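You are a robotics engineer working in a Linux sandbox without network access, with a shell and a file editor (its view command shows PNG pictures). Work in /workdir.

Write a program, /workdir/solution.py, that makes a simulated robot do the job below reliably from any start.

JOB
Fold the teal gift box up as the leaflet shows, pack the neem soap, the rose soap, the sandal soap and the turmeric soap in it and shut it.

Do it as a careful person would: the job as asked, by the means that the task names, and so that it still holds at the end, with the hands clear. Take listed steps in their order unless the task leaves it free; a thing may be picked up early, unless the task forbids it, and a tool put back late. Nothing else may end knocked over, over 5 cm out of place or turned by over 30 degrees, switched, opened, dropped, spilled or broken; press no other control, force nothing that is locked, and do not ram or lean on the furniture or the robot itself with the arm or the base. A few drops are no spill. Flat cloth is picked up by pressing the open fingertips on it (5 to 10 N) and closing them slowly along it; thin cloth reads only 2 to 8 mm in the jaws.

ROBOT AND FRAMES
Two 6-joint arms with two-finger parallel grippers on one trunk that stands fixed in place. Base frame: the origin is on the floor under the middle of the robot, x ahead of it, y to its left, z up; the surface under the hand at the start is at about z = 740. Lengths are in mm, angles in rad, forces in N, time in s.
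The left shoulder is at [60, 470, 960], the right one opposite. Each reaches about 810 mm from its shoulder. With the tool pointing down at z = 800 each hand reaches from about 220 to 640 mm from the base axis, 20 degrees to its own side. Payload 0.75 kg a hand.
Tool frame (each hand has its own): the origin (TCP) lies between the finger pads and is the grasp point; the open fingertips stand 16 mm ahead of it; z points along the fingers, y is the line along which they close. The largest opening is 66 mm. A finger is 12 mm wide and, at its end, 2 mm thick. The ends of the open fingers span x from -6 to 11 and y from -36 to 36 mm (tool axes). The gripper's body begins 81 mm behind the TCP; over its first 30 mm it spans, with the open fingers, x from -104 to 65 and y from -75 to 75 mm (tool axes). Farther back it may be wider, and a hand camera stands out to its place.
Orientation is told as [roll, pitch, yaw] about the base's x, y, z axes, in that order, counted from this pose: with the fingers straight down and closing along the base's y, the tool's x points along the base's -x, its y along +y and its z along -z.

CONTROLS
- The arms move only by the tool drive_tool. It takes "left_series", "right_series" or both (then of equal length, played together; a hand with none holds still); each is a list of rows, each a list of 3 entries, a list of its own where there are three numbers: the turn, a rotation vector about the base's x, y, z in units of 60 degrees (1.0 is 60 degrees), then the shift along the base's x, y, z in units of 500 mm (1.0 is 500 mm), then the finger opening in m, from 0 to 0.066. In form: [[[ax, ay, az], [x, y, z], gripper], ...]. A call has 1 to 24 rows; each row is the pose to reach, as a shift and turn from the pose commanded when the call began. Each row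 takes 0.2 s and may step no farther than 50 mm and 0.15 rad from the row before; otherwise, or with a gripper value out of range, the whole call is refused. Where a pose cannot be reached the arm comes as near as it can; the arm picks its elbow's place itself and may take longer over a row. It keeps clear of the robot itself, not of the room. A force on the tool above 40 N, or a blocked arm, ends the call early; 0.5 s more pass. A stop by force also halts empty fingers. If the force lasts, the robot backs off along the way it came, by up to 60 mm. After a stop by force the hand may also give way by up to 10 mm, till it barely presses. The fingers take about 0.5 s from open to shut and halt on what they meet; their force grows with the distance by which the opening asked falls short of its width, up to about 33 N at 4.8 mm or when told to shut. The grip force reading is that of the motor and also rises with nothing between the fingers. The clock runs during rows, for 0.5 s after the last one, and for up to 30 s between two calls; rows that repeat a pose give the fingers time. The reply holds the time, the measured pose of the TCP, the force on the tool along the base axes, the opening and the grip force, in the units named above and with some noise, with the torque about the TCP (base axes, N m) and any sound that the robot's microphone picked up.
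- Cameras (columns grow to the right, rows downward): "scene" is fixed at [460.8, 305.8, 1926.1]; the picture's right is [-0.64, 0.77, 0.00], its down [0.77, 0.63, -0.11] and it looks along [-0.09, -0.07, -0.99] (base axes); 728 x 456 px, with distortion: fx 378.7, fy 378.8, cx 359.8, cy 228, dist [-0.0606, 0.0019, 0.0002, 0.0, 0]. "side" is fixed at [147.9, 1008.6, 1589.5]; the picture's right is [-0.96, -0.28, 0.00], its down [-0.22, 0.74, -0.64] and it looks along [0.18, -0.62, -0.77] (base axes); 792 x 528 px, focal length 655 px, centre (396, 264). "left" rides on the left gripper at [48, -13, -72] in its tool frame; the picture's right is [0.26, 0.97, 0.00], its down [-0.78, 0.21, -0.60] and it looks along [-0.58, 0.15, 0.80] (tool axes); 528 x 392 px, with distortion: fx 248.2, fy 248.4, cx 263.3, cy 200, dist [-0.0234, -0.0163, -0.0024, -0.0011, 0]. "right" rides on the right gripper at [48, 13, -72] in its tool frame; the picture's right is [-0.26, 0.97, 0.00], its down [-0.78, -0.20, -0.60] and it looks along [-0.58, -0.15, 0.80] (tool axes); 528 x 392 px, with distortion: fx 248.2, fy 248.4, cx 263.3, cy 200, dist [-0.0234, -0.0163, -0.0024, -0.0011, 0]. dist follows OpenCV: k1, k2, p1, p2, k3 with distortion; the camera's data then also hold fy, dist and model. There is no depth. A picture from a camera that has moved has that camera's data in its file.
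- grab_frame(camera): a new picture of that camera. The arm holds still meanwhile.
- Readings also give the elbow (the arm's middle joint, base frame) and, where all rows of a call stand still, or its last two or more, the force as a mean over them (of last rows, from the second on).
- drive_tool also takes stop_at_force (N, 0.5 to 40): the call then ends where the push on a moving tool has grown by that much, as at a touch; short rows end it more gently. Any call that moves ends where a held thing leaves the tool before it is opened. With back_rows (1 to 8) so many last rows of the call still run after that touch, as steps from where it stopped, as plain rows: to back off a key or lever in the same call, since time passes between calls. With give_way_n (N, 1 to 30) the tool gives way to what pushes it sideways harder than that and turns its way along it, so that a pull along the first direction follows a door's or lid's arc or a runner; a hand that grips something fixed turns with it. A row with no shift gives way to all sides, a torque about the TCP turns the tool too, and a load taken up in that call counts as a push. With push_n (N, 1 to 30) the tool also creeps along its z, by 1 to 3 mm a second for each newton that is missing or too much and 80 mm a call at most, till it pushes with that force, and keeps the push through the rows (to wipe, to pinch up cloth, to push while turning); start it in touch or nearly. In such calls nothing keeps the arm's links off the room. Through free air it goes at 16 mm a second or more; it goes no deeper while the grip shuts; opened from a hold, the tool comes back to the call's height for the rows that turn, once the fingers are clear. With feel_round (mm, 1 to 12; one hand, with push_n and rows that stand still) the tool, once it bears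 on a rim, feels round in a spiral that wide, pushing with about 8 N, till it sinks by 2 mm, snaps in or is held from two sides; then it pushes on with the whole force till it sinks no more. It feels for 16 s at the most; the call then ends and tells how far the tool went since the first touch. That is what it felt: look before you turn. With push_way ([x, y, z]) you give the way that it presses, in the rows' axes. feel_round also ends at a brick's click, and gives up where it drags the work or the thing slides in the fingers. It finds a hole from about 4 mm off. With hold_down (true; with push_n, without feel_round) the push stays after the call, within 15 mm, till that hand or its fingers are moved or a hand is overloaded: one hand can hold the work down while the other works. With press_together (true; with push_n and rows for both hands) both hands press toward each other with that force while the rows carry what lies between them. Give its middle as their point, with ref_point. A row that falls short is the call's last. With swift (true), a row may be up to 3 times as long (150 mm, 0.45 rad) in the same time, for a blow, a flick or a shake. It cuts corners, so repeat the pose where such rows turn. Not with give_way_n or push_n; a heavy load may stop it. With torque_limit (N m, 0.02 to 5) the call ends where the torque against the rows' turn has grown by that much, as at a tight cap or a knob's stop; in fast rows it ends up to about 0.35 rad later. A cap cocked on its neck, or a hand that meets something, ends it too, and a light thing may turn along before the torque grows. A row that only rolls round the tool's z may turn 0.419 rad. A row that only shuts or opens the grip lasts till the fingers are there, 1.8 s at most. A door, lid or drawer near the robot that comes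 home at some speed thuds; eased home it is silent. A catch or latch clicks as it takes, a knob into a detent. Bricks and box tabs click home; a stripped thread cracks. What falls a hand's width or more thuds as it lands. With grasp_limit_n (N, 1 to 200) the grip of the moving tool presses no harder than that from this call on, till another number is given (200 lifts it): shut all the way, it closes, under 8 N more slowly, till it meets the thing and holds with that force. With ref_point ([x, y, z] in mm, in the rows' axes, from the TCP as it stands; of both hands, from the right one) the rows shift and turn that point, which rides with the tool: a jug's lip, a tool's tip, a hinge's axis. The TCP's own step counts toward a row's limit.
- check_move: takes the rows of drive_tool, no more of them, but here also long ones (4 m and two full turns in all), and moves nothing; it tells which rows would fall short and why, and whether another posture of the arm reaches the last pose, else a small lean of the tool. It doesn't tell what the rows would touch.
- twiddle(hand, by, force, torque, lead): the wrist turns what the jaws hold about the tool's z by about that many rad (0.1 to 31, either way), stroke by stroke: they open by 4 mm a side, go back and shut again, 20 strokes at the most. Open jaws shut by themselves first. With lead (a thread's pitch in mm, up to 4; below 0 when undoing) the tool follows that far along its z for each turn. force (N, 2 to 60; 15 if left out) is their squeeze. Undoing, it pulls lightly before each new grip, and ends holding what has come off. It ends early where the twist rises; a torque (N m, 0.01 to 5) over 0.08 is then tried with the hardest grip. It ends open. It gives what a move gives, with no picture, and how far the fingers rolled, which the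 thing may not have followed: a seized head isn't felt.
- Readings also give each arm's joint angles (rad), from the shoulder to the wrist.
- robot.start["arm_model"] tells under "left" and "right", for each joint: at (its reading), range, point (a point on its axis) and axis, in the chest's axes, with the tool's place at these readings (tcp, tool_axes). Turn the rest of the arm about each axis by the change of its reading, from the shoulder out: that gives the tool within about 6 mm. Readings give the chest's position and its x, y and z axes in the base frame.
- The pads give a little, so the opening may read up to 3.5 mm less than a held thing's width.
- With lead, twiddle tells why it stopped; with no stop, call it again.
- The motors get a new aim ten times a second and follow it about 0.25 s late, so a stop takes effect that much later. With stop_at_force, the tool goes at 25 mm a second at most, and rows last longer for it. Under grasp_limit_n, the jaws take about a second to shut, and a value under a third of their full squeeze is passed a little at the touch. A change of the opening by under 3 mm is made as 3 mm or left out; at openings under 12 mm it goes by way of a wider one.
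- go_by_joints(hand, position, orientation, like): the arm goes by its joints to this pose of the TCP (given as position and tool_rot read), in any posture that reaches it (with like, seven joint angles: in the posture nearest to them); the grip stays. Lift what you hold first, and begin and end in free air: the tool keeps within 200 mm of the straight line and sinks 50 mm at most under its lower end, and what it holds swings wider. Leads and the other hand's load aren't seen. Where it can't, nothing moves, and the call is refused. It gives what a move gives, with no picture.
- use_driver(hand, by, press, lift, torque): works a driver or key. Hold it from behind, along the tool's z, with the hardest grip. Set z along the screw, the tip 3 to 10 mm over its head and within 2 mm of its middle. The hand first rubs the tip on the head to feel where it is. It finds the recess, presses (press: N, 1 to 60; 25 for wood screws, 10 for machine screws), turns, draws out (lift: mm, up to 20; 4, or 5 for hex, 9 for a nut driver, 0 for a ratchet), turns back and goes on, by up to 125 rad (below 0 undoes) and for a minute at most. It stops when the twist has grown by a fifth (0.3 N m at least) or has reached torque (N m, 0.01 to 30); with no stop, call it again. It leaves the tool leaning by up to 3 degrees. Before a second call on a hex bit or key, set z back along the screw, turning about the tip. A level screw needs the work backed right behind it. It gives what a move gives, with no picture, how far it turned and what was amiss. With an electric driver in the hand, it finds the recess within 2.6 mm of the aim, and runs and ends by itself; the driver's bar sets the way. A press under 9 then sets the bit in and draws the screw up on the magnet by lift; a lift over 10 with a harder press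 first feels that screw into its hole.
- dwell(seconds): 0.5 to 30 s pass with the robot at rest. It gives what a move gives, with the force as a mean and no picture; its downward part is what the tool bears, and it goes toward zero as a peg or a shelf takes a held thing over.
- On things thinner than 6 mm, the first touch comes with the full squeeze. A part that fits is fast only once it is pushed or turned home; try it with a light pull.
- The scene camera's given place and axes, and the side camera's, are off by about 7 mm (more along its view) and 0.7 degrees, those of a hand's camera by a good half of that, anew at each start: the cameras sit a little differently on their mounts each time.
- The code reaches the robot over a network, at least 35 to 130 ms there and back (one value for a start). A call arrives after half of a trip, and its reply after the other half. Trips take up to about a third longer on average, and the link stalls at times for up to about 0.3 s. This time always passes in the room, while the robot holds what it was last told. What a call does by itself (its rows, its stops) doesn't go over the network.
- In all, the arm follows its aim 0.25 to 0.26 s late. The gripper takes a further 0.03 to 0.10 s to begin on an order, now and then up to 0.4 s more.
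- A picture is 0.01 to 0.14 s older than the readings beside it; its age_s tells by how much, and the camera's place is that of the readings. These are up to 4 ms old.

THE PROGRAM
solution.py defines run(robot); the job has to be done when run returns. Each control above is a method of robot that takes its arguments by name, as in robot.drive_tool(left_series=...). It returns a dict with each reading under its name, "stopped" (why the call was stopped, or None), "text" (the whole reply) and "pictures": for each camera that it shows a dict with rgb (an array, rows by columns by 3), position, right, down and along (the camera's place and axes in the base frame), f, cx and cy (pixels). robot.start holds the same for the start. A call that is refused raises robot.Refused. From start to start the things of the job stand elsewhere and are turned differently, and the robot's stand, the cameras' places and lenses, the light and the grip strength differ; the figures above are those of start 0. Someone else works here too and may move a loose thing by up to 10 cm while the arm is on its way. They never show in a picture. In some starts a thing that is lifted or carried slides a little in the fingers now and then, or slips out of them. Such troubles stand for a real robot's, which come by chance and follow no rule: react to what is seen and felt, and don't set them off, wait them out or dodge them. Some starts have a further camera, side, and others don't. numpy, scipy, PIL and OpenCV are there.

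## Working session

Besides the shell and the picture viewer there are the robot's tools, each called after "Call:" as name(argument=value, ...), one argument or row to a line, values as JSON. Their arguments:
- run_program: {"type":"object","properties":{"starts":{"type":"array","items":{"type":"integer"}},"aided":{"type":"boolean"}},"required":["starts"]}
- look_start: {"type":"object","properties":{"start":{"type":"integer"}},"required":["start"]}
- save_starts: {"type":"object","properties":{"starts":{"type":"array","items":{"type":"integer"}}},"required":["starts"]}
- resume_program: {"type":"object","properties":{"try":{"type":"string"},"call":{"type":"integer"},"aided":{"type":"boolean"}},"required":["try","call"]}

Start 0 reads:
time: 0.0
left_position: [329.9, 128.1, 1029.8]
left_tool_rot: [0.01, 0.009, -0.001]
left_force: [0.0, 0.6, 0.2]
left_moment: [0.04, 0.02, -0.01]
left_width: 65.9
left_grip_force: 0.0
left_joint angles: [0.902, 0.272, 0.0, 1.309, 0.0, 1.573, 0.901]
left_elbow: [146.0, 361.0, 1233.0]
right_position: [312.0, -166.9, 1059.5]
right_tool_rot: [-0.007, 0.007, 0.0]
right_force: [0.1, -0.8, -0.1]
right_moment: [0.01, -0.01, 0.0]
right_width: 65.9
right_grip_force: 0.1
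right_joint angles: [0.876, 0.126, 0.0, 1.415, 0.0, 1.611, 0.874]
right_elbow: [122.1, -396.1, 1250.2]
chest position: [-0.1, -0.0, 960.1]
chest axes: [[1.0, -0.0004, 0.0], [0.0004, 1.0, 0.0], [0.0, 0.0, 1.0]]
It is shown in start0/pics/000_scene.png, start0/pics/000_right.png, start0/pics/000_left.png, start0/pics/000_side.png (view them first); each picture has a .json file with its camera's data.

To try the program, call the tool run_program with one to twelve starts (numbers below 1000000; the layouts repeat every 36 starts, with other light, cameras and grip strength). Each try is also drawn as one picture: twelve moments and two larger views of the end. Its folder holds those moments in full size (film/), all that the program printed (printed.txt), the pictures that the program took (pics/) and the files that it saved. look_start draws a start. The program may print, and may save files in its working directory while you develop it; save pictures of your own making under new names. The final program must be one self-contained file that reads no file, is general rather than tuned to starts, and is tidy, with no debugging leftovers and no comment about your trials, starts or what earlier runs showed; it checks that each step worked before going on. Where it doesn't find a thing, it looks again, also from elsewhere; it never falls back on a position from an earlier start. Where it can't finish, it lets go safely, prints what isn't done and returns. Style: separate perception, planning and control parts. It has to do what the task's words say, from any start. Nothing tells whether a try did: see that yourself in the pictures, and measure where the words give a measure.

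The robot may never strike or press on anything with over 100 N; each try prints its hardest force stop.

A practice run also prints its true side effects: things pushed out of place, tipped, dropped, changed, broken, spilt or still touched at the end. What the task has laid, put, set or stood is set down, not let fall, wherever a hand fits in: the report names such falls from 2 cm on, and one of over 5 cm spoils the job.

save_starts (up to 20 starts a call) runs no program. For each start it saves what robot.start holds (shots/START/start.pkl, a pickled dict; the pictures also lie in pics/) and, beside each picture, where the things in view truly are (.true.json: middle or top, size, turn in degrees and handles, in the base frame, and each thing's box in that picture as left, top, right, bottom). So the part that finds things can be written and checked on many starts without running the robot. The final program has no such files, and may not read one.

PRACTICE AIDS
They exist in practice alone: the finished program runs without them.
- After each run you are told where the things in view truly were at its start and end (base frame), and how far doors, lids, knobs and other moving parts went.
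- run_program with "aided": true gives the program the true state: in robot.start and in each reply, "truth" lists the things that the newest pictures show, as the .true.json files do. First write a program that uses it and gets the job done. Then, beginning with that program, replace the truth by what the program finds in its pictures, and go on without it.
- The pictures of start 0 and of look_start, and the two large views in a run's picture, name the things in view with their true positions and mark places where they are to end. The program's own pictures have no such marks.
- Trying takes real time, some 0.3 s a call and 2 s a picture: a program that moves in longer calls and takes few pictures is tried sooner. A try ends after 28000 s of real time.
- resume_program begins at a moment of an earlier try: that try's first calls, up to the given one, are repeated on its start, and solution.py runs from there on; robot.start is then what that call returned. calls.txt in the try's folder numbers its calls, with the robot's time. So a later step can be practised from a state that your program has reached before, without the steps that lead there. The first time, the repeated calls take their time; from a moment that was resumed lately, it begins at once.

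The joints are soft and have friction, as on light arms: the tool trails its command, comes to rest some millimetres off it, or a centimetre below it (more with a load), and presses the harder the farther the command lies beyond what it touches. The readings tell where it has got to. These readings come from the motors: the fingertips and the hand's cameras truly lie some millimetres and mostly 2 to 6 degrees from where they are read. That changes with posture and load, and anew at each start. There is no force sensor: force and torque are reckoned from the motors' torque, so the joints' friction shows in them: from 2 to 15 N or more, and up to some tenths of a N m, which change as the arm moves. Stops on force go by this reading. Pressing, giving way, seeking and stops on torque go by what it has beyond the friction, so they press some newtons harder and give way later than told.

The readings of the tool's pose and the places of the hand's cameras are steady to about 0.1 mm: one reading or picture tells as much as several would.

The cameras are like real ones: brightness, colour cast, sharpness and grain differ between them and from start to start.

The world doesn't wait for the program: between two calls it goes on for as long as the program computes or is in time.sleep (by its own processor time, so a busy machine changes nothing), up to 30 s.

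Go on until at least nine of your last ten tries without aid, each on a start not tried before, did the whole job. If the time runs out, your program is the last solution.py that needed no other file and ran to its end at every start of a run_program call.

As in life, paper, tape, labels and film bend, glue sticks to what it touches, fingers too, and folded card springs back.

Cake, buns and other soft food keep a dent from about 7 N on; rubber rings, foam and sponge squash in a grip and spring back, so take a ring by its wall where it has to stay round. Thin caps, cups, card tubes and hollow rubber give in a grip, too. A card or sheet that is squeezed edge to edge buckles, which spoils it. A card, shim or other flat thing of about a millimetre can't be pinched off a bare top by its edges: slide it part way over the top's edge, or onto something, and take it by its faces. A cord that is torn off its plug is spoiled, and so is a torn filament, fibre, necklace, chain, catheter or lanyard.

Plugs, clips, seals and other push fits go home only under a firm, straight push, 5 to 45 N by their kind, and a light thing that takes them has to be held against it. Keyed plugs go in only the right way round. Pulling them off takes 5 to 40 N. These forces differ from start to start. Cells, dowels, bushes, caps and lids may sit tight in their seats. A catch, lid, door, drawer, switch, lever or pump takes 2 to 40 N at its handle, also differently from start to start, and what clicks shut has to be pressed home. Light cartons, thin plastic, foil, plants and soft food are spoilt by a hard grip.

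```bash
cd /workdir; ls -laR . | head -60; nproc; free -g; python3 -c "import cv2, scipy, numpy; print(cv2.__version__, scipy.__version__, numpy.__version__)"
```

```text
.:
total 16
drwxr-xr-x  4 agent agent 4096 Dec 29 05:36 .
drwxr-xr-x 22 root  root  4096 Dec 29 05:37 ..
drwxr-xr-x  2 agent agent 4096 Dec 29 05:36 pics
drwxr-xr-x  3 agent agent 4096 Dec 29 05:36 start0

./pics:
total 8
drwxr-xr-x 2 agent agent 4096 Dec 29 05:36 .
drwxr-xr-x 4 agent agent 4096 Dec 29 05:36 ..

./start0:
total 12
drwxr-xr-x 3 agent agent 4096 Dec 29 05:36 .
drwxr-xr-x 4 agent agent 4096 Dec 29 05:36 ..
drwxr-xr-x 2 agent agent 4096 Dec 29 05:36 pics

./start0/pics:
total 1812
drwxr-xr-x 2 agent agent   4096 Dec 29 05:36 .
drwxr-xr-x 3 agent agent   4096 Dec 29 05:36 ..
-rw-r--r-- 1 agent agent    276 Jan  1  1970 000_left.json
-rw-r--r-- 1 agent agent 297100 Jan  1  1970 000_left.png
-rw-r--r-- 1 agent agent    278 Jan  1  1970 000_right.json
-rw-r--r-- 1 agent agent 334332 Jan  1  1970 000_right.png
-rw-r--r-- 1 agent agent    269 Jan  1  1970 000_scene.json
-rw-r--r-- 1 agent agent 471309 Jan  1  1970 000_scene.png
-rw-r--r-- 1 agent agent    197 Jan  1  1970 000_side.json
-rw-r--r-- 1 agent agent 719901 Jan  1  1970 000_side.png
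2
               total        used        free      shared  buff/cache   available
Mem:               3           0           3           0           0           3
Swap:              0           0           0
4.12.0 1.16.1 2.3.5
```

View /workdir/start0/pics/000_scene.png

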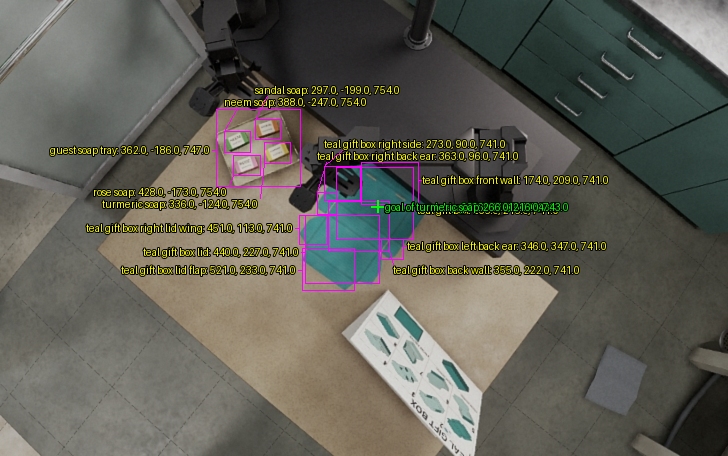

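View /workdir/start0/pics/000_side.png

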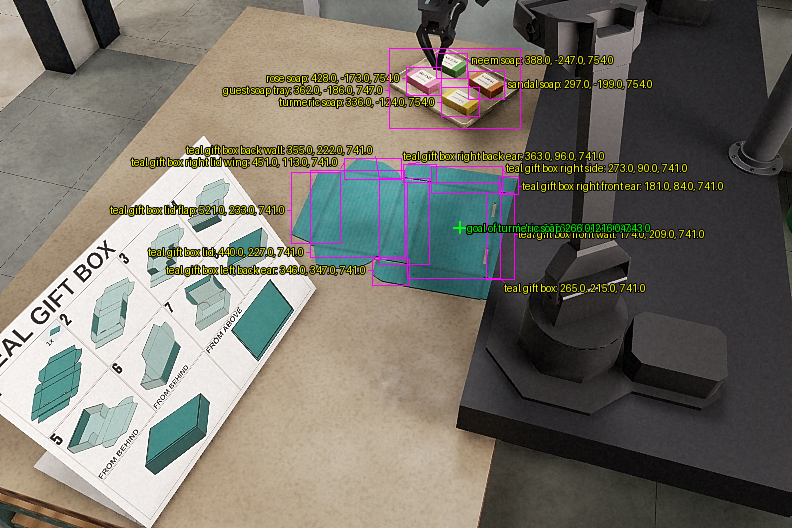

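View /workdir/start0/pics/000_left.png

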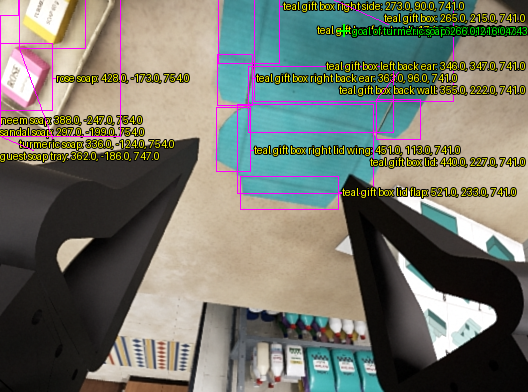

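View /workdir/start0/pics/000_right.png

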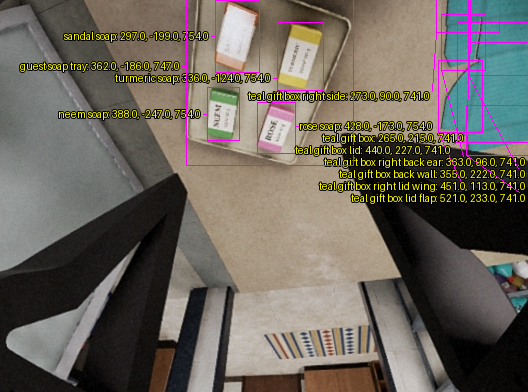

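Call:
save_starts(
  starts=[0,1,2,3,4,5,6,7,8,9,10,11,12,13,14,15,16,17,18,19],
)

```text
shots/0: start.pkl, pics/000_scene.true.json, pics/000_right.true.json, pics/000_left.true.json, pics/000_side.true.json
shots/1: start.pkl, pics/000_scene.true.json, pics/000_right.true.json, pics/000_left.true.json, pics/000_side.true.json
shots/2: start.pkl, pics/000_scene.true.json, pics/000_right.true.json, pics/000_left.true.json, pics/000_side.true.json
shots/3: start.pkl, pics/000_scene.true.json, pics/000_right.true.json, pics/000_left.true.json, pics/000_side.true.json
shots/4: start.pkl, pics/000_scene.true.json, pics/000_right.true.json, pics/000_left.true.json, pics/000_side.true.json
shots/5: start.pkl, pics/000_scene.true.json, pics/000_right.true.json, pics/000_left.true.json, pics/000_side.true.json
shots/6: start.pkl, pics/000_scene.true.json, pics/000_right.true.json, pics/000_left.true.json, pics/000_side.true.json
shots/7: start.pkl, pics/000_scene.true.json, pics/000_right.true.json, pics/000_left.true.json, pics/000_side.true.json
shots/8: start.pkl, pics/000_scene.true.json, pics/000_right.true.json, pics/000_left.true.json, pics/000_side.true.json
shots/9: start.pkl, pics/000_scene.true.json, pics/000_right.true.json, pics/000_left.true.json, pics/000_side.true.json
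shots/10: start.pkl, pics/000_scene.true.json, pics/000_right.true.json, pics/000_left.true.json, pics/000_side.true.json
shots/11: start.pkl, pics/000_scene.true.json, pics/000_right.true.json, pics/000_left.true.json, pics/000_side.true.json
shots/12: start.pkl, pics/000_scene.true.json, pics/000_right.true.json, pics/000_left.true.json, pics/000_side.true.json
shots/13: start.pkl, pics/000_scene.true.json, pics/000_right.true.json, pics/000_left.true.json, pics/000_side.true.json
shots/14: start.pkl, pics/000_scene.true.json, pics/000_right.true.json, pics/000_left.true.json, pics/000_side.true.json
shots/15: start.pkl, pics/000_scene.true.json, pics/000_right.true.json, pics/000_left.true.json, pics/000_side.true.json
shots/16: start.pkl, pics/000_scene.true.json, pics/000_right.true.json, pics/000_left.true.json, pics/000_side.true.json
shots/17: start.pkl, pics/000_scene.true.json, pics/000_right.true.json, pics/000_left.true.json, pics/000_side.true.json
shots/18: start.pkl, pics/000_scene.true.json, pics/000_right.true.json, pics/000_left.true.json, pics/000_side.true.json
shots/19: start.pkl, pics/000_scene.true.json, pics/000_right.true.json, pics/000_left.true.json, pics/000_side.true.json
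```

```bash
cd /workdir; cat start0/pics/*.json; ls; ls shots | head -40; ls -R shots/0
```

```text
{"position": [281.6, 114.6, 1102.1], "right": [-0.2542, 0.967, 0.0123], "down": [0.7811, 0.1978, 0.5922], "along": [0.5702, 0.1602, -0.8057], "f": 248.2, "cx": 263.3, "cy": 200.0, "fy": 248.4, "dist": [-0.0234, -0.0163, -0.0024, -0.0011, 0], "model": "radial", "age_s": 0.035}{"position": [263.6, -154.0, 1132.6], "right": [0.2553, 0.9669, -0.009], "down": [0.7803, -0.2005, 0.5925], "along": [0.571, -0.1582, -0.8056], "f": 248.2, "cx": 263.3, "cy": 200.0, "fy": 248.4, "dist": [-0.0234, -0.0163, -0.0024, -0.0011, 0], "model": "radial", "age_s": 0.036}{"position": [460.8, 305.8, 1926.1], "right": [-0.637, 0.7708, 0.0], "down": [0.7657, 0.6328, -0.1148], "along": [-0.0885, -0.0731, -0.9934], "f": 378.7, "cx": 359.8, "cy": 228.0, "fy": 378.8, "dist": [-0.0606, 0.0019, 0.0002, 0.0, 0], "model": "radial", "age_s": 0.09}{"position": [147.9, 1008.6, 1589.5], "right": [-0.9587, -0.2846, 0.0], "down": [-0.2183, 0.7353, -0.6416], "along": [0.1826, -0.6151, -0.767], "f": 654.6, "cx": 396.0, "cy": 264.0, "age_s": 0.072}pics
shots
start0
0
1
10
11
12
13
14
15
16
17
18
19
2
3
4
5
6
7
8
9
shots/0:
pics
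start.pkl

shots/0/pics:
000_left.json
000_left.png
000_left.true.json
000_right.json
000_right.png
000_right.true.json
000_scene.json
000_scene.png
000_scene.true.json
000_side.json
000_side.png
000_side.true.json
```

Call:
save_starts(
  starts=[20,21,22,23,24,25,26,27,28,29,30,31,32,33,34,35],
)

```text
shots/20: start.pkl, pics/000_scene.true.json, pics/000_right.true.json, pics/000_left.true.json, pics/000_side.true.json
shots/21: start.pkl, pics/000_scene.true.json, pics/000_right.true.json, pics/000_left.true.json, pics/000_side.true.json
shots/22: start.pkl, pics/000_scene.true.json, pics/000_right.true.json, pics/000_left.true.json, pics/000_side.true.json
shots/23: start.pkl, pics/000_scene.true.json, pics/000_right.true.json, pics/000_left.true.json, pics/000_side.true.json
shots/24: start.pkl, pics/000_scene.true.json, pics/000_right.true.json, pics/000_left.true.json, pics/000_side.true.json
shots/25: start.pkl, pics/000_scene.true.json, pics/000_right.true.json, pics/000_left.true.json, pics/000_side.true.json
shots/26: start.pkl, pics/000_scene.true.json, pics/000_right.true.json, pics/000_left.true.json, pics/000_side.true.json
shots/27: start.pkl, pics/000_scene.true.json, pics/000_right.true.json, pics/000_left.true.json, pics/000_side.true.json
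shots/28: start.pkl, pics/000_scene.true.json, pics/000_right.true.json, pics/000_left.true.json, pics/000_side.true.json
shots/29: start.pkl, pics/000_scene.true.json, pics/000_right.true.json, pics/000_left.true.json, pics/000_side.true.json
shots/30: start.pkl, pics/000_scene.true.json, pics/000_right.true.json, pics/000_left.true.json, pics/000_side.true.json
shots/31: start.pkl, pics/000_scene.true.json, pics/000_right.true.json, pics/000_left.true.json, pics/000_side.true.json
shots/32: start.pkl, pics/000_scene.true.json, pics/000_right.true.json, pics/000_left.true.json, pics/000_side.true.json
shots/33: start.pkl, pics/000_scene.true.json, pics/000_right.true.json, pics/000_left.true.json, pics/000_side.true.json
shots/34: start.pkl, pics/000_scene.true.json, pics/000_right.true.json, pics/000_left.true.json, pics/000_side.true.json
shots/35: start.pkl, pics/000_scene.true.json, pics/000_right.true.json, pics/000_left.true.json, pics/000_side.true.json
```

```bash
cd /workdir; python3 -c "
import json
d=json.load(open('shots/0/pics/000_side.true.json'))
print(type(d))
for t in (d if isinstance(d,list) else d.items()): print(t)
import pickle
s=pickle.load(open('shots/0/start.pkl','rb'))
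for k,v in s.items():
    if k!='pictures': print(k,':',v)
print({k:{kk:(vv.shape if hasattr(vv,'shape') else vv) for kk,vv in v.items()} for k,v in s['pictures'].items()})
"
```

```text
<class 'dict'>
('time_s', 0.0)
('things', [{'name': 'teal gift box', 'centre': [265.0, 215.0, 741.0], 'size': [203.0, 133.0, 3.0], 'yaw': -86.0, 'tilt': 0, 'foot_top_z': [740.0, 743.0], 'box': [407, 182, 500, 278]}, {'name': 'neem soap', 'centre': [388.0, -247.0, 754.0], 'size': [70.0, 40.0, 21.0], 'yaw': 155.0, 'tilt': 0, 'foot_top_z': [744.0, 765.0], 'box': [436, 53, 467, 78]}, {'name': 'teal gift box inside', 'top': [266.0, 216.0, 743.0], 'size': [176.0, 96.0], 'yaw': -86.0}, {'name': 'rose soap', 'centre': [428.0, -173.0, 754.0], 'size': [70.0, 40.0, 21.0], 'yaw': 150.0, 'tilt': 0, 'foot_top_z': [744.0, 765.0], 'box': [406, 67, 441, 95]}, {'name': 'sandal soap', 'centre': [297.0, -199.0, 754.0], 'size': [70.0, 40.0, 21.0], 'yaw': 148.0, 'tilt': 0, 'foot_top_z': [744.0, 765.0], 'box': [468, 71, 504, 99]}, {'name': 'turmeric soap', 'centre': [336.0, -124.0, 754.0], 'size': [70.0, 40.0, 21.0], 'yaw': 154.0, 'tilt': 0, 'foot_top_z': [744.0, 765.0], 'box': [441, 87, 479, 116]}, {'name': 'teal gift box right back ear', 'centre': [363.0, 96.0, 741.0], 'handles': [[383.0, 102.0, 741.0]], 'moves': 'turns', 'axis': [0.07, -1.0, 0.0], 'pivot': [336.0, 94.0, 741.0], 'now': 0.0, 'shut_open': [90.0, 0.0], 'box': [403, 164, 436, 182]}, {'name': 'teal gift box right side', 'centre': [273.0, 90.0, 741.0], 'moves': 'turns', 'axis': [-1.0, -0.07, 0.0], 'pivot': [271.0, 114.0, 741.0], 'now': 0.0, 'shut_open': [90.0, 0.0], 'box': [431, 166, 502, 193]}, {'name': 'teal gift box back wall', 'centre': [355.0, 222.0, 741.0], 'moves': 'turns', 'axis': [0.07, -1.0, 0.0], 'pivot': [331.0, 220.0, 741.0], 'now':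 -0.0, 'shut_open': [90.0, 0.0], 'box': [379, 178, 429, 264]}, {'name': 'teal gift box right lid wing', 'centre': [451.0, 113.0, 741.0], 'handles': [[463.0, 99.0, 741.0]], 'moves': 'turns', 'axis': [-1.0, -0.07, 0.0], 'pivot': [447.0, 130.0, 741.0], 'now': 0.0, 'shut_open': [90.0, 0.0], 'box': [344, 158, 401, 179]}, {'name': 'guest soap tray', 'centre': [362.0, -186.0, 747.0], 'size': [190.0, 220.0, 14.0], 'yaw': 62.0, 'tilt': 0, 'foot_top_z': [740.0, 754.0], 'box': [389, 48, 520, 128]}, {'name': 'teal gift box lid', 'centre': [440.0, 227.0, 741.0], 'moves': 'turns', 'axis': [0.07, -1.0, 0.0], 'pivot': [379.0, 223.0, 741.0], 'now': -0.0, 'shut_open': [90.0, 0.0], 'box': [310, 170, 404, 257]}, {'name': 'teal gift box right front ear', 'centre': [181.0, 84.0, 741.0], 'handles': [[158.0, 87.0, 741.0]], 'moves': 'turns', 'axis': [-0.07, 1.0, 0.0], 'pivot': [210.0, 85.0, 741.0], 'now': -0.0, 'shut_open': [90.0, 0.0], 'box': [499, 176, 518, 194]}, {'name': 'teal gift box front wall', 'centre': [174.0, 209.0, 741.0], 'moves': 'turns', 'axis': [-0.07, 1.0, 0.0], 'pivot': [198.0, 211.0, 741.0], 'now': -0.0, 'shut_open': [90.0, 0.0], 'box': [486, 193, 514, 279]}, {'name': 'teal gift box lid flap', 'centre': [521.0, 233.0, 741.0], 'handles': [[534.0, 233.0, 741.0]], 'moves': 'turns', 'axis': [0.07, -1.0, 0.0], 'pivot': [502.0, 231.0, 741.0], 'now': 0.0, 'shut_open': [90.0, 0.0], 'box': [291, 172, 340, 243]}, {'name': 'teal gift box left back ear', 'centre': [346.0, 347.0, 741.0], 'handles': [[367.0, 338.0, 741.0]], 'moves': 'turns', 'axis': [0.07, -1.0, 0.0], 'pivot': [319.0, 346.0, 741.0], 'now': 0.0, 'shut_open': [90.0, 0.0], 'box': [372, 259, 409, 285]}])
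stopped : None
text : time: 0.0
left_position: [329.9, 128.1, 1029.8]
left_tool_rot: [0.01, 0.009, -0.001]
left_force: [0.0, 0.6, 0.2]
left_moment: [0.04, 0.02, -0.01]
left_width: 65.9
left_grip_force: 0.0
left_joint angles: [0.902, 0.272, 0.0, 1.309, 0.0, 1.573, 0.901]
left_elbow: [146.0, 361.0, 1233.0]
right_position: [312.0, -166.9, 1059.5]
right_tool_rot: [-0.007, 0.007, 0.0]
right_force: [0.1, -0.8, -0.1]
right_moment: [0.01, -0.01, 0.0]
right_width: 65.9
right_grip_force: 0.1
right_joint angles: [0.876, 0.126, 0.0, 1.415, 0.0, 1.611, 0.874]
right_elbow: [122.1, -396.1, 1250.2]
chest position: [-0.1, -0.0, 960.1]
chest axes: [[1.0, -0.0004, 0.0], [0.0004, 1.0, 0.0], [0.0, 0.0, 1.0]]
time : 0.0
left_position : [329.9, 128.1, 1029.8]
left_tool_rot : [0.01, 0.009, -0.001]
left_force : [0.0, 0.6, 0.2]
left_moment : [0.04, 0.02, -0.01]
left_width : 65.9
left_grip_force : 0.0
left_joint angles : [0.902, 0.272, 0.0, 1.309, 0.0, 1.573, 0.901]
left_elbow : [146.0, 361.0, 1233.0]
right_position : [312.0, -166.9, 1059.5]
right_tool_rot : [-0.007, 0.007, 0.0]
right_force : [0.1, -0.8, -0.1]
right_moment : [0.01, -0.01, 0.0]
right_width : 65.9
right_grip_force : 0.1
right_joint angles : [0.876, 0.126, 0.0, 1.415, 0.0, 1.611, 0.874]
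right_elbow : [122.1, -396.1, 1250.2]
chest position : [-0.1, -0.0, 960.1]
chest axes : [[1.0, -0.0004, 0.0], [0.0004, 1.0, 0.0], [0.0, 0.0, 1.0]]
arm_model : {'left': {'at': [0.90216, 0.27297, 0.00017, 1.30917, 0.0007, 1.57289, 0.89972], 'range': [[-3.05433, 3.05433], [-1.81514, 1.22173], [0.0, 0.0], [0.03491, 3.10669], [-3.05433, 3.05433], [-1.8326, 2.19911], [-3.05433, 3.05433]], 'point': [[60.0, 470.0, -48.0], [60.0, 470.0, 0.0], [60.0, 470.0, 0.0], [145.7, 361.5, 272.8], [269.7, 204.6, 270.6], [331.7, 126.2, 269.4], [330.7, 127.2, 164.7]], 'axis': [[0.0, 0.0, -1.0], [0.7847, 0.6199, 0.0], [0.0, 0.0, 0.0], [0.7847, 0.6199, 0.0], [-0.6199, 0.7846, 0.0114], [0.7847, 0.6199, -0.0007], [0.0089, -0.0101, 0.9999]], 'slides': [False, False, False, False, False, False, False], 'tcp': [330.0, 128.2, 69.7], 'tool_axes': [[-1.0, 0.0015, 0.0081], [0.0016, 0.9999, 0.0101], [-0.0081, 0.0101, -0.9999]]}, 'right': {'at': [0.87685, 0.12584, 0.00017, 1.41511, 0.00087, 1.61164, 0.87528], 'range': [[-3.05433, 3.05433], [-1.81514, 1.22173], [0.0, 0.0], [0.03491, 3.10669], [-3.05433, 3.05433], [-1.8326, 2.19911], [-3.05433, 3.05433]], 'point': [[60.0, -470.0, -48.1], [60.0, -470.0, 0.0], [60.0, -470.0, 0.0], [121.9, -395.6, 290.2], [249.7, -242.0, 296.1], [313.6, -165.1, 299.1], [312.8, -165.9, 194.4]], 'axis': [[0.0, 0.0, 1.0], [-0.7688, 0.6395, 0.0], [0.0, 0.0, 0.0], [-0.7688, 0.6395, 0.0], [0.6392, 0.7684, 0.0299], [-0.7688, 0.6395, 0.0009], [-0.0076, -0.0078, -0.9999]], 'slides': [False, False, False, False, False, False, False], 'tcp': [312.2, -166.7, 99.4], 'tool_axes': [[-1.0, -0.0009, 0.0068], [-0.0009, 1.0, -0.0078], [-0.0068, -0.0078, -0.9999]]}}
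{'scene': {'position': (3,), 'right': (3,), 'down': (3,), 'along': (3,), 'f': 378.7, 'cx': 359.8, 'cy': 228.0, 'fy': 378.8, 'dist': (5,), 'model': 'radial', 'age_s': 0.09, 'rgb': (456, 728, 3)}, 'right': {'position': (3,), 'right': (3,), 'down': (3,), 'along': (3,), 'f': 248.2, 'cx': 263.3, 'cy': 200.0, 'fy': 248.4, 'dist': (5,), 'model': 'radial', 'age_s': 0.036, 'rgb': (392, 528, 3)}, 'left': {'position': (3,), 'right': (3,), 'down': (3,), 'along': (3,), 'f': 248.2, 'cx': 263.3, 'cy': 200.0, 'fy': 248.4, 'dist': (5,), 'model': 'radial', 'age_s': 0.035, 'rgb': (392, 528, 3)}, 'side': {'position': (3,), 'right': (3,), 'down': (3,), 'along': (3,), 'f': 654.6, 'cx': 396.0, 'cy': 264.0, 'age_s': 0.072, 'rgb': (528, 792, 3)}}
```

View /workdir/shots/0/pics/000_side.png

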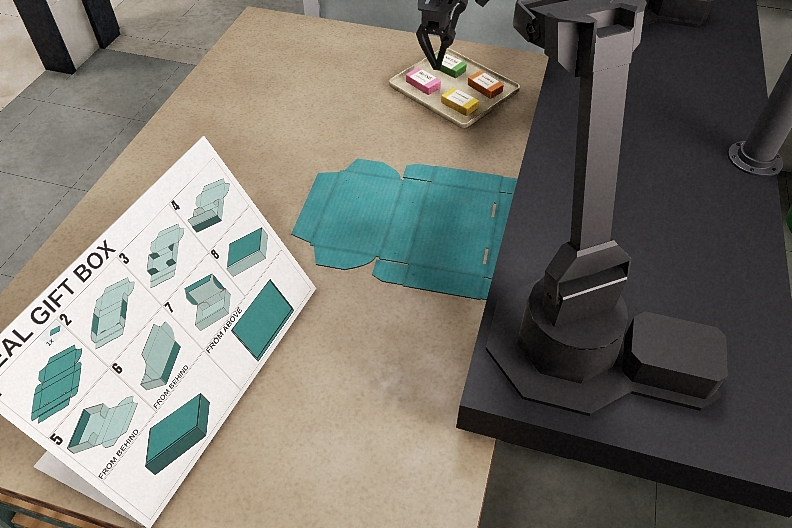

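```bash
cd /workdir; python3 -c "
import json,glob
for s in range(36):
    th={}
    for f in glob.glob(f'shots/{s}/pics/*.true.json'):
        for t in json.load(open(f))['things']: th[t['name']]=t
    b=th['teal gift box']; tr=th.get('guest soap tray')
    print(s,b['centre'],b['size'],b['yaw'],'| tray',tr['centre'],tr['size'],tr['yaw'],'|',[ (n.split()[0],t['size'],t['yaw']) for n,t in th.items() if n.endswith('soap')], [n for n in th if not n.startswith('teal') and 'soap' not in n])
names=set()
for f in glob.glob(f'shots/*/pics/*.true.json'):
    for t in json.load(open(f))['things']: names.add(t['name'])
print(sorted(names))
"
python3 -c "
import cv2, numpy as np
for cam in ['side','scene']:
  for k in range(3):
    ims=[cv2.resize(cv2.imread(f'/workdir/shots/{s}/pics/000_{cam}.png'),(528,352)) for s in range(k*12,k*12+12)]
    for i,im in enumerate(ims): cv2.putText(im,str(k*12+i),(5,25),0,0.8,(0,0,255),2)
    cv2.imwrite(f'/workdir/pics/m_{cam}{k}.png',np.vstack([np.hstack(ims[r*3:r*3+3]) for r in range(4)]))
"
```

```text
0 [265.0, 215.0, 741.0] [203.0, 133.0, 3.0] -86.0 | tray [362.0, -186.0, 747.0] [190.0, 220.0, 14.0] 62.0 | [('neem', [70.0, 40.0, 21.0], 155.0), ('rose', [70.0, 40.0, 21.0], 150.0), ('sandal', [70.0, 40.0, 21.0], 148.0), ('turmeric', [70.0, 40.0, 21.0], 154.0)] []
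1 [298.0, 138.0, 741.0] [203.0, 133.0, 3.0] -88.0 | tray [437.0, -183.0, 747.0] [190.0, 220.0, 14.0] -20.0 | [('neem', [70.0, 40.0, 21.0], 73.0), ('rose', [70.0, 40.0, 21.0], 68.0), ('sandal', [70.0, 40.0, 21.0], 66.0), ('turmeric', [70.0, 40.0, 21.0], 72.0)] []
2 [301.0, 260.0, 741.0] [203.0, 133.0, 3.0] -107.0 | tray [447.0, -33.0, 747.0] [190.0, 220.0, 14.0] -90.0 | [('neem', [70.0, 40.0, 21.0], 3.0), ('rose', [70.0, 40.0, 21.0], -2.0), ('sandal', [70.0, 40.0, 21.0], -4.0), ('turmeric', [70.0, 40.0, 21.0], 2.0)] []Traceback (most recent call last):
  File "<string>", line 8, in <module>
    print(s,b['centre'],b['size'],b['yaw'],'| tray',tr['centre'],tr['size'],tr['yaw'],'|',[ (n.split()[0],t['size'],t['yaw']) for n,t in th.items() if n.endswith('soap')], [n for n in th if not n.startswith('teal') and 'soap' not in n])
                                                    ~~^^^^^^^^^^
TypeError: 'NoneType' object is not subscriptable
```

View /workdir/pics/m_side0.png

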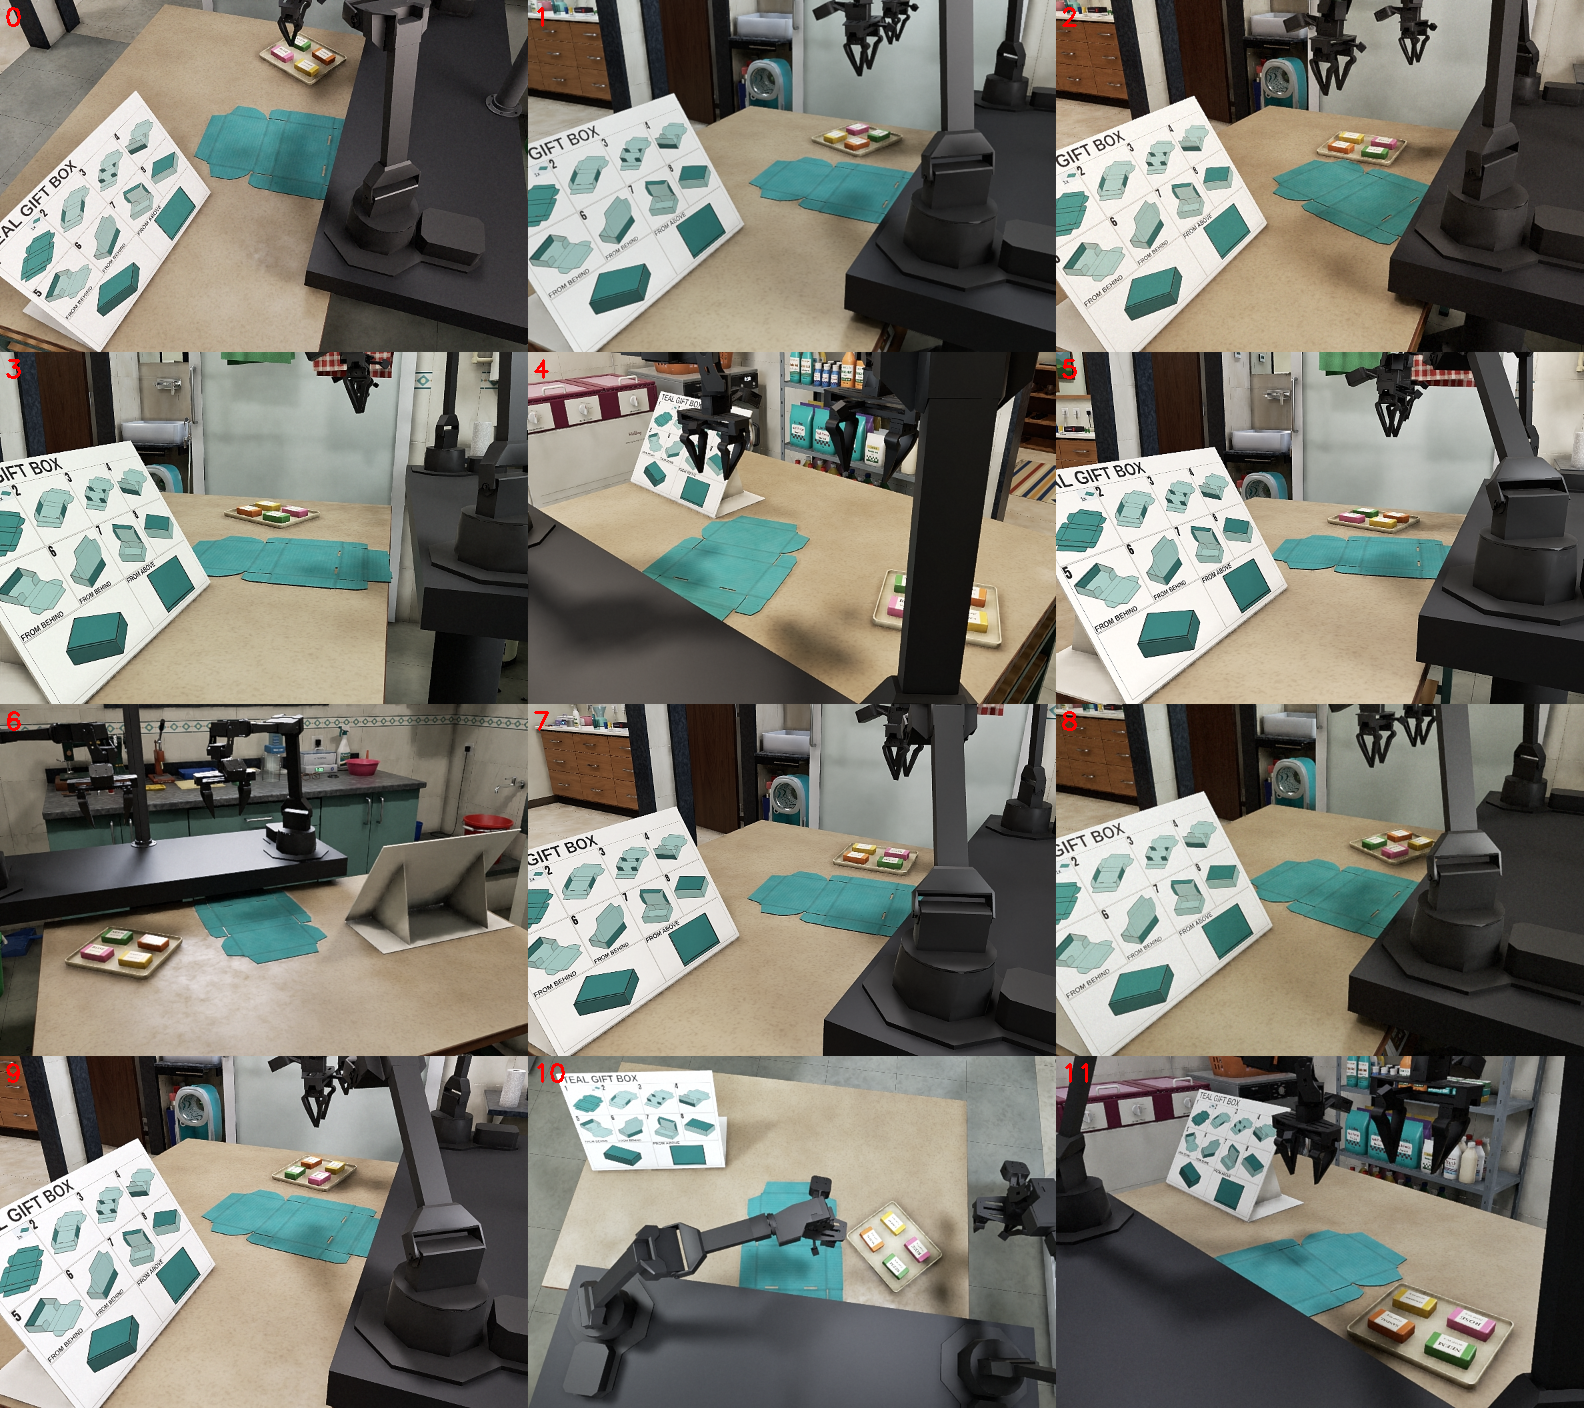

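```bash
cd /workdir; python3 -c "
import json,glob,pickle
for s in range(36):
    th={}
    for f in glob.glob(f'shots/{s}/pics/*.true.json'):
        for t in json.load(open(f))['things']: th[t['name']]=t
    b=th['teal gift box']; tr=th.get('guest soap tray',{})
    st=pickle.load(open(f'shots/{s}/start.pkl','rb'))
    print(s,b['centre'],b['yaw'],'| tray',tr.get('centre'),tr.get('yaw'),'|',[ (n[0],t['centre'][:2],t['yaw']) for n,t in th.items() if n.endswith('soap')], st['chest position'], st['arm_model']['left']['point'][1], st['pictures']['scene']['position'])
names={}
for f in glob.glob(f'shots/*/pics/*.true.json'):
    for t in json.load(open(f))['things']: names.setdefault(t['name'],set()).add(str(t.get('size')))
for k in sorted(names): print(k,names[k])
"
python3 -c "
import cv2, numpy as np
im=cv2.imread('/workdir/shots/3/pics/000_side.png')
cv2.imwrite('/workdir/pics/l3.png',cv2.resize(im[120:528,0:330],None,fx=3.5,fy=3.5,interpolation=cv2.INTER_CUBIC))
im=cv2.imread('/workdir/shots/0/pics/000_side.png')
cv2.imwrite('/workdir/pics/l0.png',cv2.resize(im[120:528,0:330],None,fx=3.5,fy=3.5,interpolation=cv2.INTER_CUBIC))
"
```

```text
0 [265.0, 215.0, 741.0] -86.0 | tray [362.0, -186.0, 747.0] 62.0 | [('n', [388.0, -247.0], 155.0), ('r', [428.0, -173.0], 150.0), ('s', [297.0, -199.0], 148.0), ('t', [336.0, -124.0], 154.0)] [-0.1, -0.0, 960.1] [60.0, 470.0, 0.0] [ 460.8  305.8 1926.1]
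1 [298.0, 138.0, 741.0] -88.0 | tray [437.0, -183.0, 747.0] -20.0 | [('n', [380.0, -218.0], 73.0), ('r', [459.0, -246.0], 68.0), ('s', [415.0, -120.0], 66.0), ('t', [494.0, -148.0], 72.0)] [-0.0, 0.2, 960.1] [60.0, 470.0, 0.0] [ 583.8  549.6 1839.9]
2 [301.0, 260.0, 741.0] -107.0 | tray [447.0, -33.0, 747.0] -90.0 | [('n', [395.0, 9.0], 3.0), ('r', [395.0, -75.0], -2.0), ('s', [499.0, 9.0], -4.0), ('t', [499.0, -75.0], 2.0)] [-0.1, 0.1, 959.8] [60.0, 470.0, 0.0] [  28.1  141.9 1785.4]
3 [389.0, 271.0, 741.0] -87.0 | tray None None | [('n', [533.0, -25.0], -24.0), ('r', [495.0, -100.0], -29.0), ('s', [626.0, -71.0], -31.0), ('t', [588.0, -146.0], -25.0)] [-0.1, 0.0, 960.1] [60.0, 470.0, 0.0] [ 443.9  477.7 2059.1]
4 [370.0, 152.0, 741.0] -70.0 | tray None None | [('n', [577.0, -205.0], -64.0), ('r', [500.0, -238.0], -69.0), ('s', [618.0, -300.0], -71.0), ('t', [541.0, -333.0], -65.0)] [-0.0, -0.1, 959.9] [60.0, 470.0, 0.0] [ 672.9  312.4 1893.8]
5 [331.0, 87.0, 741.0] -78.0 | tray [460.0, -211.0, 747.0] 77.0 | [('n', [501.0, -264.0], 170.0), ('r', [520.0, -182.0], 165.0), ('s', [400.0, -241.0], 163.0), ('t', [418.0, -159.0], 169.0)] [0.1, -0.1, 960.1] [60.0, 470.0, 0.0] [ 588.4  295.9 1868.8]
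6 [270.0, 233.0, 741.0] -90.0 | tray [382.0, -133.0, 747.0] -39.0 | [('n', [317.0, -147.0], 54.0), ('r', [382.0, -199.0], 49.0), ('s', [381.0, -66.0], 47.0), ('t', [447.0, -118.0], 53.0)] [-0.0, 0.1, 960.1] [60.0, 470.0, 0.0] [-126.5   21.5 1497.4]
7 [345.0, 65.0, 741.0] -79.0 | tray [429.0, -233.0, 747.0] -84.0 | [('n', [372.0, -197.0], 9.0), ('r', [382.0, -280.0], 4.0), ('s', [476.0, -185.0], 2.0), ('t', [485.0, -269.0], 8.0)] [-0.1, -0.1, 960.1] [60.0, 470.0, 0.0] [ 551.1  351.4 1877.8]
8 [321.0, 195.0, 741.0] -96.0 | tray [355.0, -153.0, 747.0] 154.0 | [('n', [416.0, -124.0], -113.0), ('r', [340.0, -88.0], -118.0), ('s', [370.0, -218.0], -120.0), ('t', [295.0, -181.0], -114.0)] [0.1, -0.0, 960.1] [60.0, 470.0, 0.0] [ 679.9  248.4 1833.6]
9 [342.0, 49.0, 741.0] -95.0 | tray [428.0, -280.0, 747.0] 167.0 | [('n', [480.0, -239.0], -100.0), ('r', [399.0, -220.0], -105.0), ('s', [457.0, -340.0], -107.0), ('t', [375.0, -321.0], -101.0)] [-0.1, 0.0, 960.1] [60.0, 470.0, 0.0] [ 622.9  293.7 1861.1]
10 [274.0, 34.0, 741.0] -83.0 | tray None None | [('n', [314.0, -264.0], 48.0), ('r', [373.0, -323.0], 43.0), ('s', [387.0, -190.0], 41.0), ('t', [446.0, -249.0], 47.0)] [-0.0, -0.0, 960.0] [60.0, 470.0, 0.0] [1003.1 -365.4 1501.2]
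11 [308.0, 143.0, 741.0] -101.0 | tray None None | [('n', [352.0, -230.0], 102.0), ('r', [435.0, -217.0], 97.0), ('s', [336.0, -127.0], 95.0), ('t', [419.0, -115.0], 101.0)] [0.0, -0.1, 960.2] [60.0, 470.0, 0.0] [ 392.4  720.  2162.1]
12 [326.0, 158.0, 741.0] -71.0 | tray None None | [('n', [460.0, -94.0], -63.0), ('r', [383.0, -128.0], -68.0), ('s', [502.0, -189.0], -70.0), ('t', [425.0, -223.0], -64.0)] [-0.0, 0.1, 959.9] [60.0, 470.0, 0.0] [ 467.   439.8 1850.7]
13 [273.0, 226.0, 741.0] -70.0 | tray [405.0, -55.0, 747.0] -39.0 | [('n', [339.0, -68.0], 54.0), ('r', [404.0, -122.0], 49.0), ('s', [405.0, 12.0], 47.0), ('t', [470.0, -41.0], 53.0)] [0.1, 0.0, 960.0] [60.0, 470.0, 0.0] [ 920.7  443.7 1661.8]
14 [406.0, 202.0, 741.0] -90.0 | tray [414.0, -99.0, 747.0] -171.0 | [('n', [447.0, -41.0], -78.0), ('r', [364.0, -55.0], -83.0), ('s', [464.0, -143.0], -85.0), ('t', [381.0, -157.0], -79.0)] [-0.1, -0.1, 960.1] [60.0, 470.0, 0.0] [ 516.9  350.4 1879.2]
15 [318.0, 172.0, 741.0] -84.0 | tray [464.0, -211.0, 747.0] -124.0 | [('n', [445.0, -147.0], -31.0), ('r', [398.0, -217.0], -36.0), ('s', [531.0, -206.0], -38.0), ('t', [484.0, -275.0], -32.0)] [-0.0, -0.1, 960.1] [60.0, 470.0, 0.0] [ 504.4  433.4 1863.8]
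16 [285.0, 234.0, 741.0] -75.0 | tray None None | [('n', [425.0, -9.0], -98.0), ('r', [342.0, 8.0], -103.0), ('s', [404.0, -111.0], -105.0), ('t', [322.0, -94.0], -99.0)] [-0.1, -0.1, 960.1] [60.0, 470.0, 0.0] [ 657.4  382.4 1814.8]
17 [325.0, 98.0, 741.0] -90.0 | tray [446.0, -199.0, 747.0] -146.0 | [('n', [452.0, -132.0], -53.0), ('r', [383.0, -179.0], -58.0), ('s', [510.0, -219.0], -60.0), ('t', [441.0, -265.0], -54.0)] [-0.1, -0.0, 959.9] [60.0, 470.0, 0.0] [ 340.8  468.6 1841.5]
18 [291.0, 197.0, 741.0] -88.0 | tray [399.0, -121.0, 747.0] -46.0 | [('n', [332.0, -126.0], 47.0), ('r', [390.0, -187.0], 42.0), ('s', [407.0, -54.0], 40.0), ('t', [465.0, -115.0], 46.0)] [0.1, 0.0, 960.0] [60.0, 470.0, 0.0] [ 582.6  680.1 2136.4]
19 [275.0, 112.0, 741.0] -120.0 | tray None None | [('n', [422.0, -205.0], -65.0), ('r', [344.0, -236.0], -70.0), ('s', [461.0, -301.0], -72.0), ('t', [383.0, -332.0], -66.0)] [-0.0, -0.0, 960.0] [60.0, 470.0, 0.0] [ 464.8  389.7 1904.1]
20 [309.0, 156.0, 741.0] -83.0 | tray [364.0, -203.0, 747.0] -137.0 | [('n', [359.0, -136.0], -44.0), ('r', [298.0, -193.0], -49.0), ('s', [430.0, -212.0], -51.0), ('t', [369.0, -270.0], -45.0)] [-0.1, 0.1, 960.0] [60.0, 470.0, 0.0] [ 575.3  316.  1883.3]
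21 [366.0, 105.0, 741.0] -83.0 | tray [427.0, -243.0, 747.0] -115.0 | [('n', [398.0, -183.0], -22.0), ('r', [362.0, -259.0], -27.0), ('s', [492.0, -227.0], -29.0), ('t', [456.0, -303.0], -23.0)] [0.0, 0.0, 960.0] [60.0, 470.0, 0.0] [ 625.8  394.1 1872.8]
22 [402.0, 149.0, 741.0] -81.0 | tray [524.0, -159.0, 747.0] 28.0 | [('n', [512.0, -225.0], 121.0), ('r', [586.0, -185.0], 116.0), ('s', [463.0, -133.0], 114.0), ('t', [536.0, -93.0], 120.0)] [-0.0, 0.1, 960.0] [60.0, 470.0, 0.0] [ 619.7  389.2 1871.4]
23 [417.0, 279.0, 741.0] -90.0 | tray [500.0, -74.0, 747.0] 136.0 | [('n', [566.0, -66.0], -131.0), ('r', [506.0, -8.0], -136.0), ('s', [494.0, -141.0], -138.0), ('t', [433.0, -83.0], -132.0)] [-0.1, 0.1, 960.2] [60.0, 470.0, 0.0] [ 406.7  414.7 1908.2]
24 [373.0, 129.0, 741.0] -86.0 | tray [526.0, -161.0, 747.0] 48.0 | [('n', [537.0, -227.0], 141.0), ('r', [593.0, -164.0], 136.0), ('s', [459.0, -158.0], 134.0), ('t', [515.0, -95.0], 140.0)] [-0.0, -0.0, 960.0] [60.0, 470.0, 0.0] [-114.4  390.4 2118.7]
25 [324.0, 86.0, 741.0] -86.0 | tray [373.0, -306.0, 747.0] 19.0 | [('n', [350.0, -369.0], 112.0), ('r', [430.0, -342.0], 107.0), ('s', [316.0, -271.0], 105.0), ('t', [395.0, -243.0], 111.0)] [-0.1, -0.1, 959.9] [60.0, 470.0, 0.0] [ 509.5  279.  1920.2]
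26 [366.0, 149.0, 741.0] -97.0 | tray [373.0, -230.0, 747.0] 91.0 | [('n', [426.0, -270.0], -176.0), ('r', [424.0, -186.0], 179.0), ('s', [322.0, -273.0], 177.0), ('t', [320.0, -189.0], -177.0)] [-0.1, 0.3, 959.8] [60.0, 470.0, 0.0] [-106.4  235.4 2157.9]
27 [310.0, 192.0, 741.0] -85.0 | tray [413.0, -131.0, 747.0] 22.0 | [('n', [394.0, -195.0], 115.0), ('r', [472.0, -163.0], 110.0), ('s', [355.0, -98.0], 108.0), ('t', [433.0, -67.0], 114.0)] [-0.0, 0.1, 960.0] [60.0, 470.0, 0.0] [ 415.1  308.6 1889.5]
28 [349.0, 144.0, 741.0] -95.0 | tray None None | [('n', [446.0, -173.0], 66.0), ('r', [521.0, -210.0], 61.0), ('s', [492.0, -80.0], 59.0), ('t', [568.0, -117.0], 65.0)] [-0.1, 0.1, 960.0] [60.0, 470.0, 0.0] [ 312.2  458.2 1849.6]
29 [362.0, 219.0, 741.0] -97.0 | tray [461.0, -124.0, 747.0] -61.0 | [('n', [395.0, -112.0], 32.0), ('r', [436.0, -186.0], 27.0), ('s', [486.0, -62.0], 25.0), ('t', [527.0, -135.0], 31.0)] [-0.1, -0.0, 960.0] [60.0, 470.0, 0.0] [ 757.9  208.  1800.9]
30 [356.0, 162.0, 741.0] -76.0 | tray [381.0, -198.0, 747.0] -135.0 | [('n', [374.0, -131.0], -42.0), ('r', [315.0, -191.0], -47.0), ('s', [448.0, -204.0], -49.0), ('t', [389.0, -264.0], -43.0)] [-0.2, -0.2, 959.9] [60.0, 470.0, 0.0] [ 452.   357.6 1891.6]
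31 [266.0, 201.0, 741.0] -83.0 | tray [351.0, -97.0, 747.0] 98.0 | [('n', [408.0, -131.0], -169.0), ('r', [396.0, -48.0], -174.0), ('s', [305.0, -146.0], -176.0), ('t', [293.0, -63.0], -170.0)] [0.1, 0.2, 960.0] [60.0, 470.0, 0.0] [ 503.1  323.  1847.7]
32 [270.0, 199.0, 741.0] -90.0 | tray [375.0, -104.0, 747.0] -135.0 | [('n', [368.0, -38.0], -42.0), ('r', [308.0, -98.0], -47.0), ('s', [441.0, -111.0], -49.0), ('t', [382.0, -171.0], -43.0)] [0.1, 0.2, 959.9] [60.0, 470.0, 0.0] [  -9.8  222.5 1842.8]
33 [409.0, 319.0, 741.0] -86.0 | tray None None | [('n', [429.0, -127.0], -174.0), ('r', [425.0, -43.0], -179.0), ('s', [325.0, -132.0], 179.0), ('t', [321.0, -48.0], -175.0)] [-0.0, -0.0, 959.9] [60.0, 470.0, 0.0] [  53.3  540.2 1827.1]
34 [290.0, 170.0, 741.0] -101.0 | tray [462.0, -126.0, 747.0] 81.0 | [('n', [507.0, -176.0], 174.0), ('r', [519.0, -93.0], 169.0), ('s', [404.0, -160.0], 167.0), ('t', [417.0, -77.0], 173.0)] [0.1, 0.0, 959.9] [60.0, 470.0, 0.0] [ 451.6  381.6 1857.2]
35 [292.0, 153.0, 741.0] -74.0 | tray None None | [('n', [520.0, -205.0], -177.0), ('r', [519.0, -121.0], 178.0), ('s', [416.0, -205.0], 176.0), ('t', [415.0, -121.0], -178.0)] [-0.1, 0.0, 960.1] [60.0, 470.0, 0.0] [ 342.1  307.8 1877. ]
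guest soap tray {'[190.0, 220.0, 14.0]'}
neem soap {'[70.0, 40.0, 21.0]'}
rose soap {'[70.0, 40.0, 21.0]'}
sandal soap {'[70.0, 40.0, 21.0]'}
teal gift box {'[203.0, 133.0, 3.0]'}
teal gift box back wall {'None'}
teal gift box front wall {'None'}
teal gift box inner wall {'None'}
teal gift box inside {'[176.0, 96.0]'}
teal gift box left back ear {'None'}
teal gift box left front ear {'None'}
teal gift box left lid wing {'None'}
teal gift box left side {'None'}
teal gift box lid {'None'}
teal gift box lid flap {'None'}
teal gift box right back ear {'None'}
teal gift box right front ear {'None'}
teal gift box right lid wing {'None'}
teal gift box right side {'None'}
teal gift box wall top {'None'}
turmeric soap {'[70.0, 40.0, 21.0]'}
```

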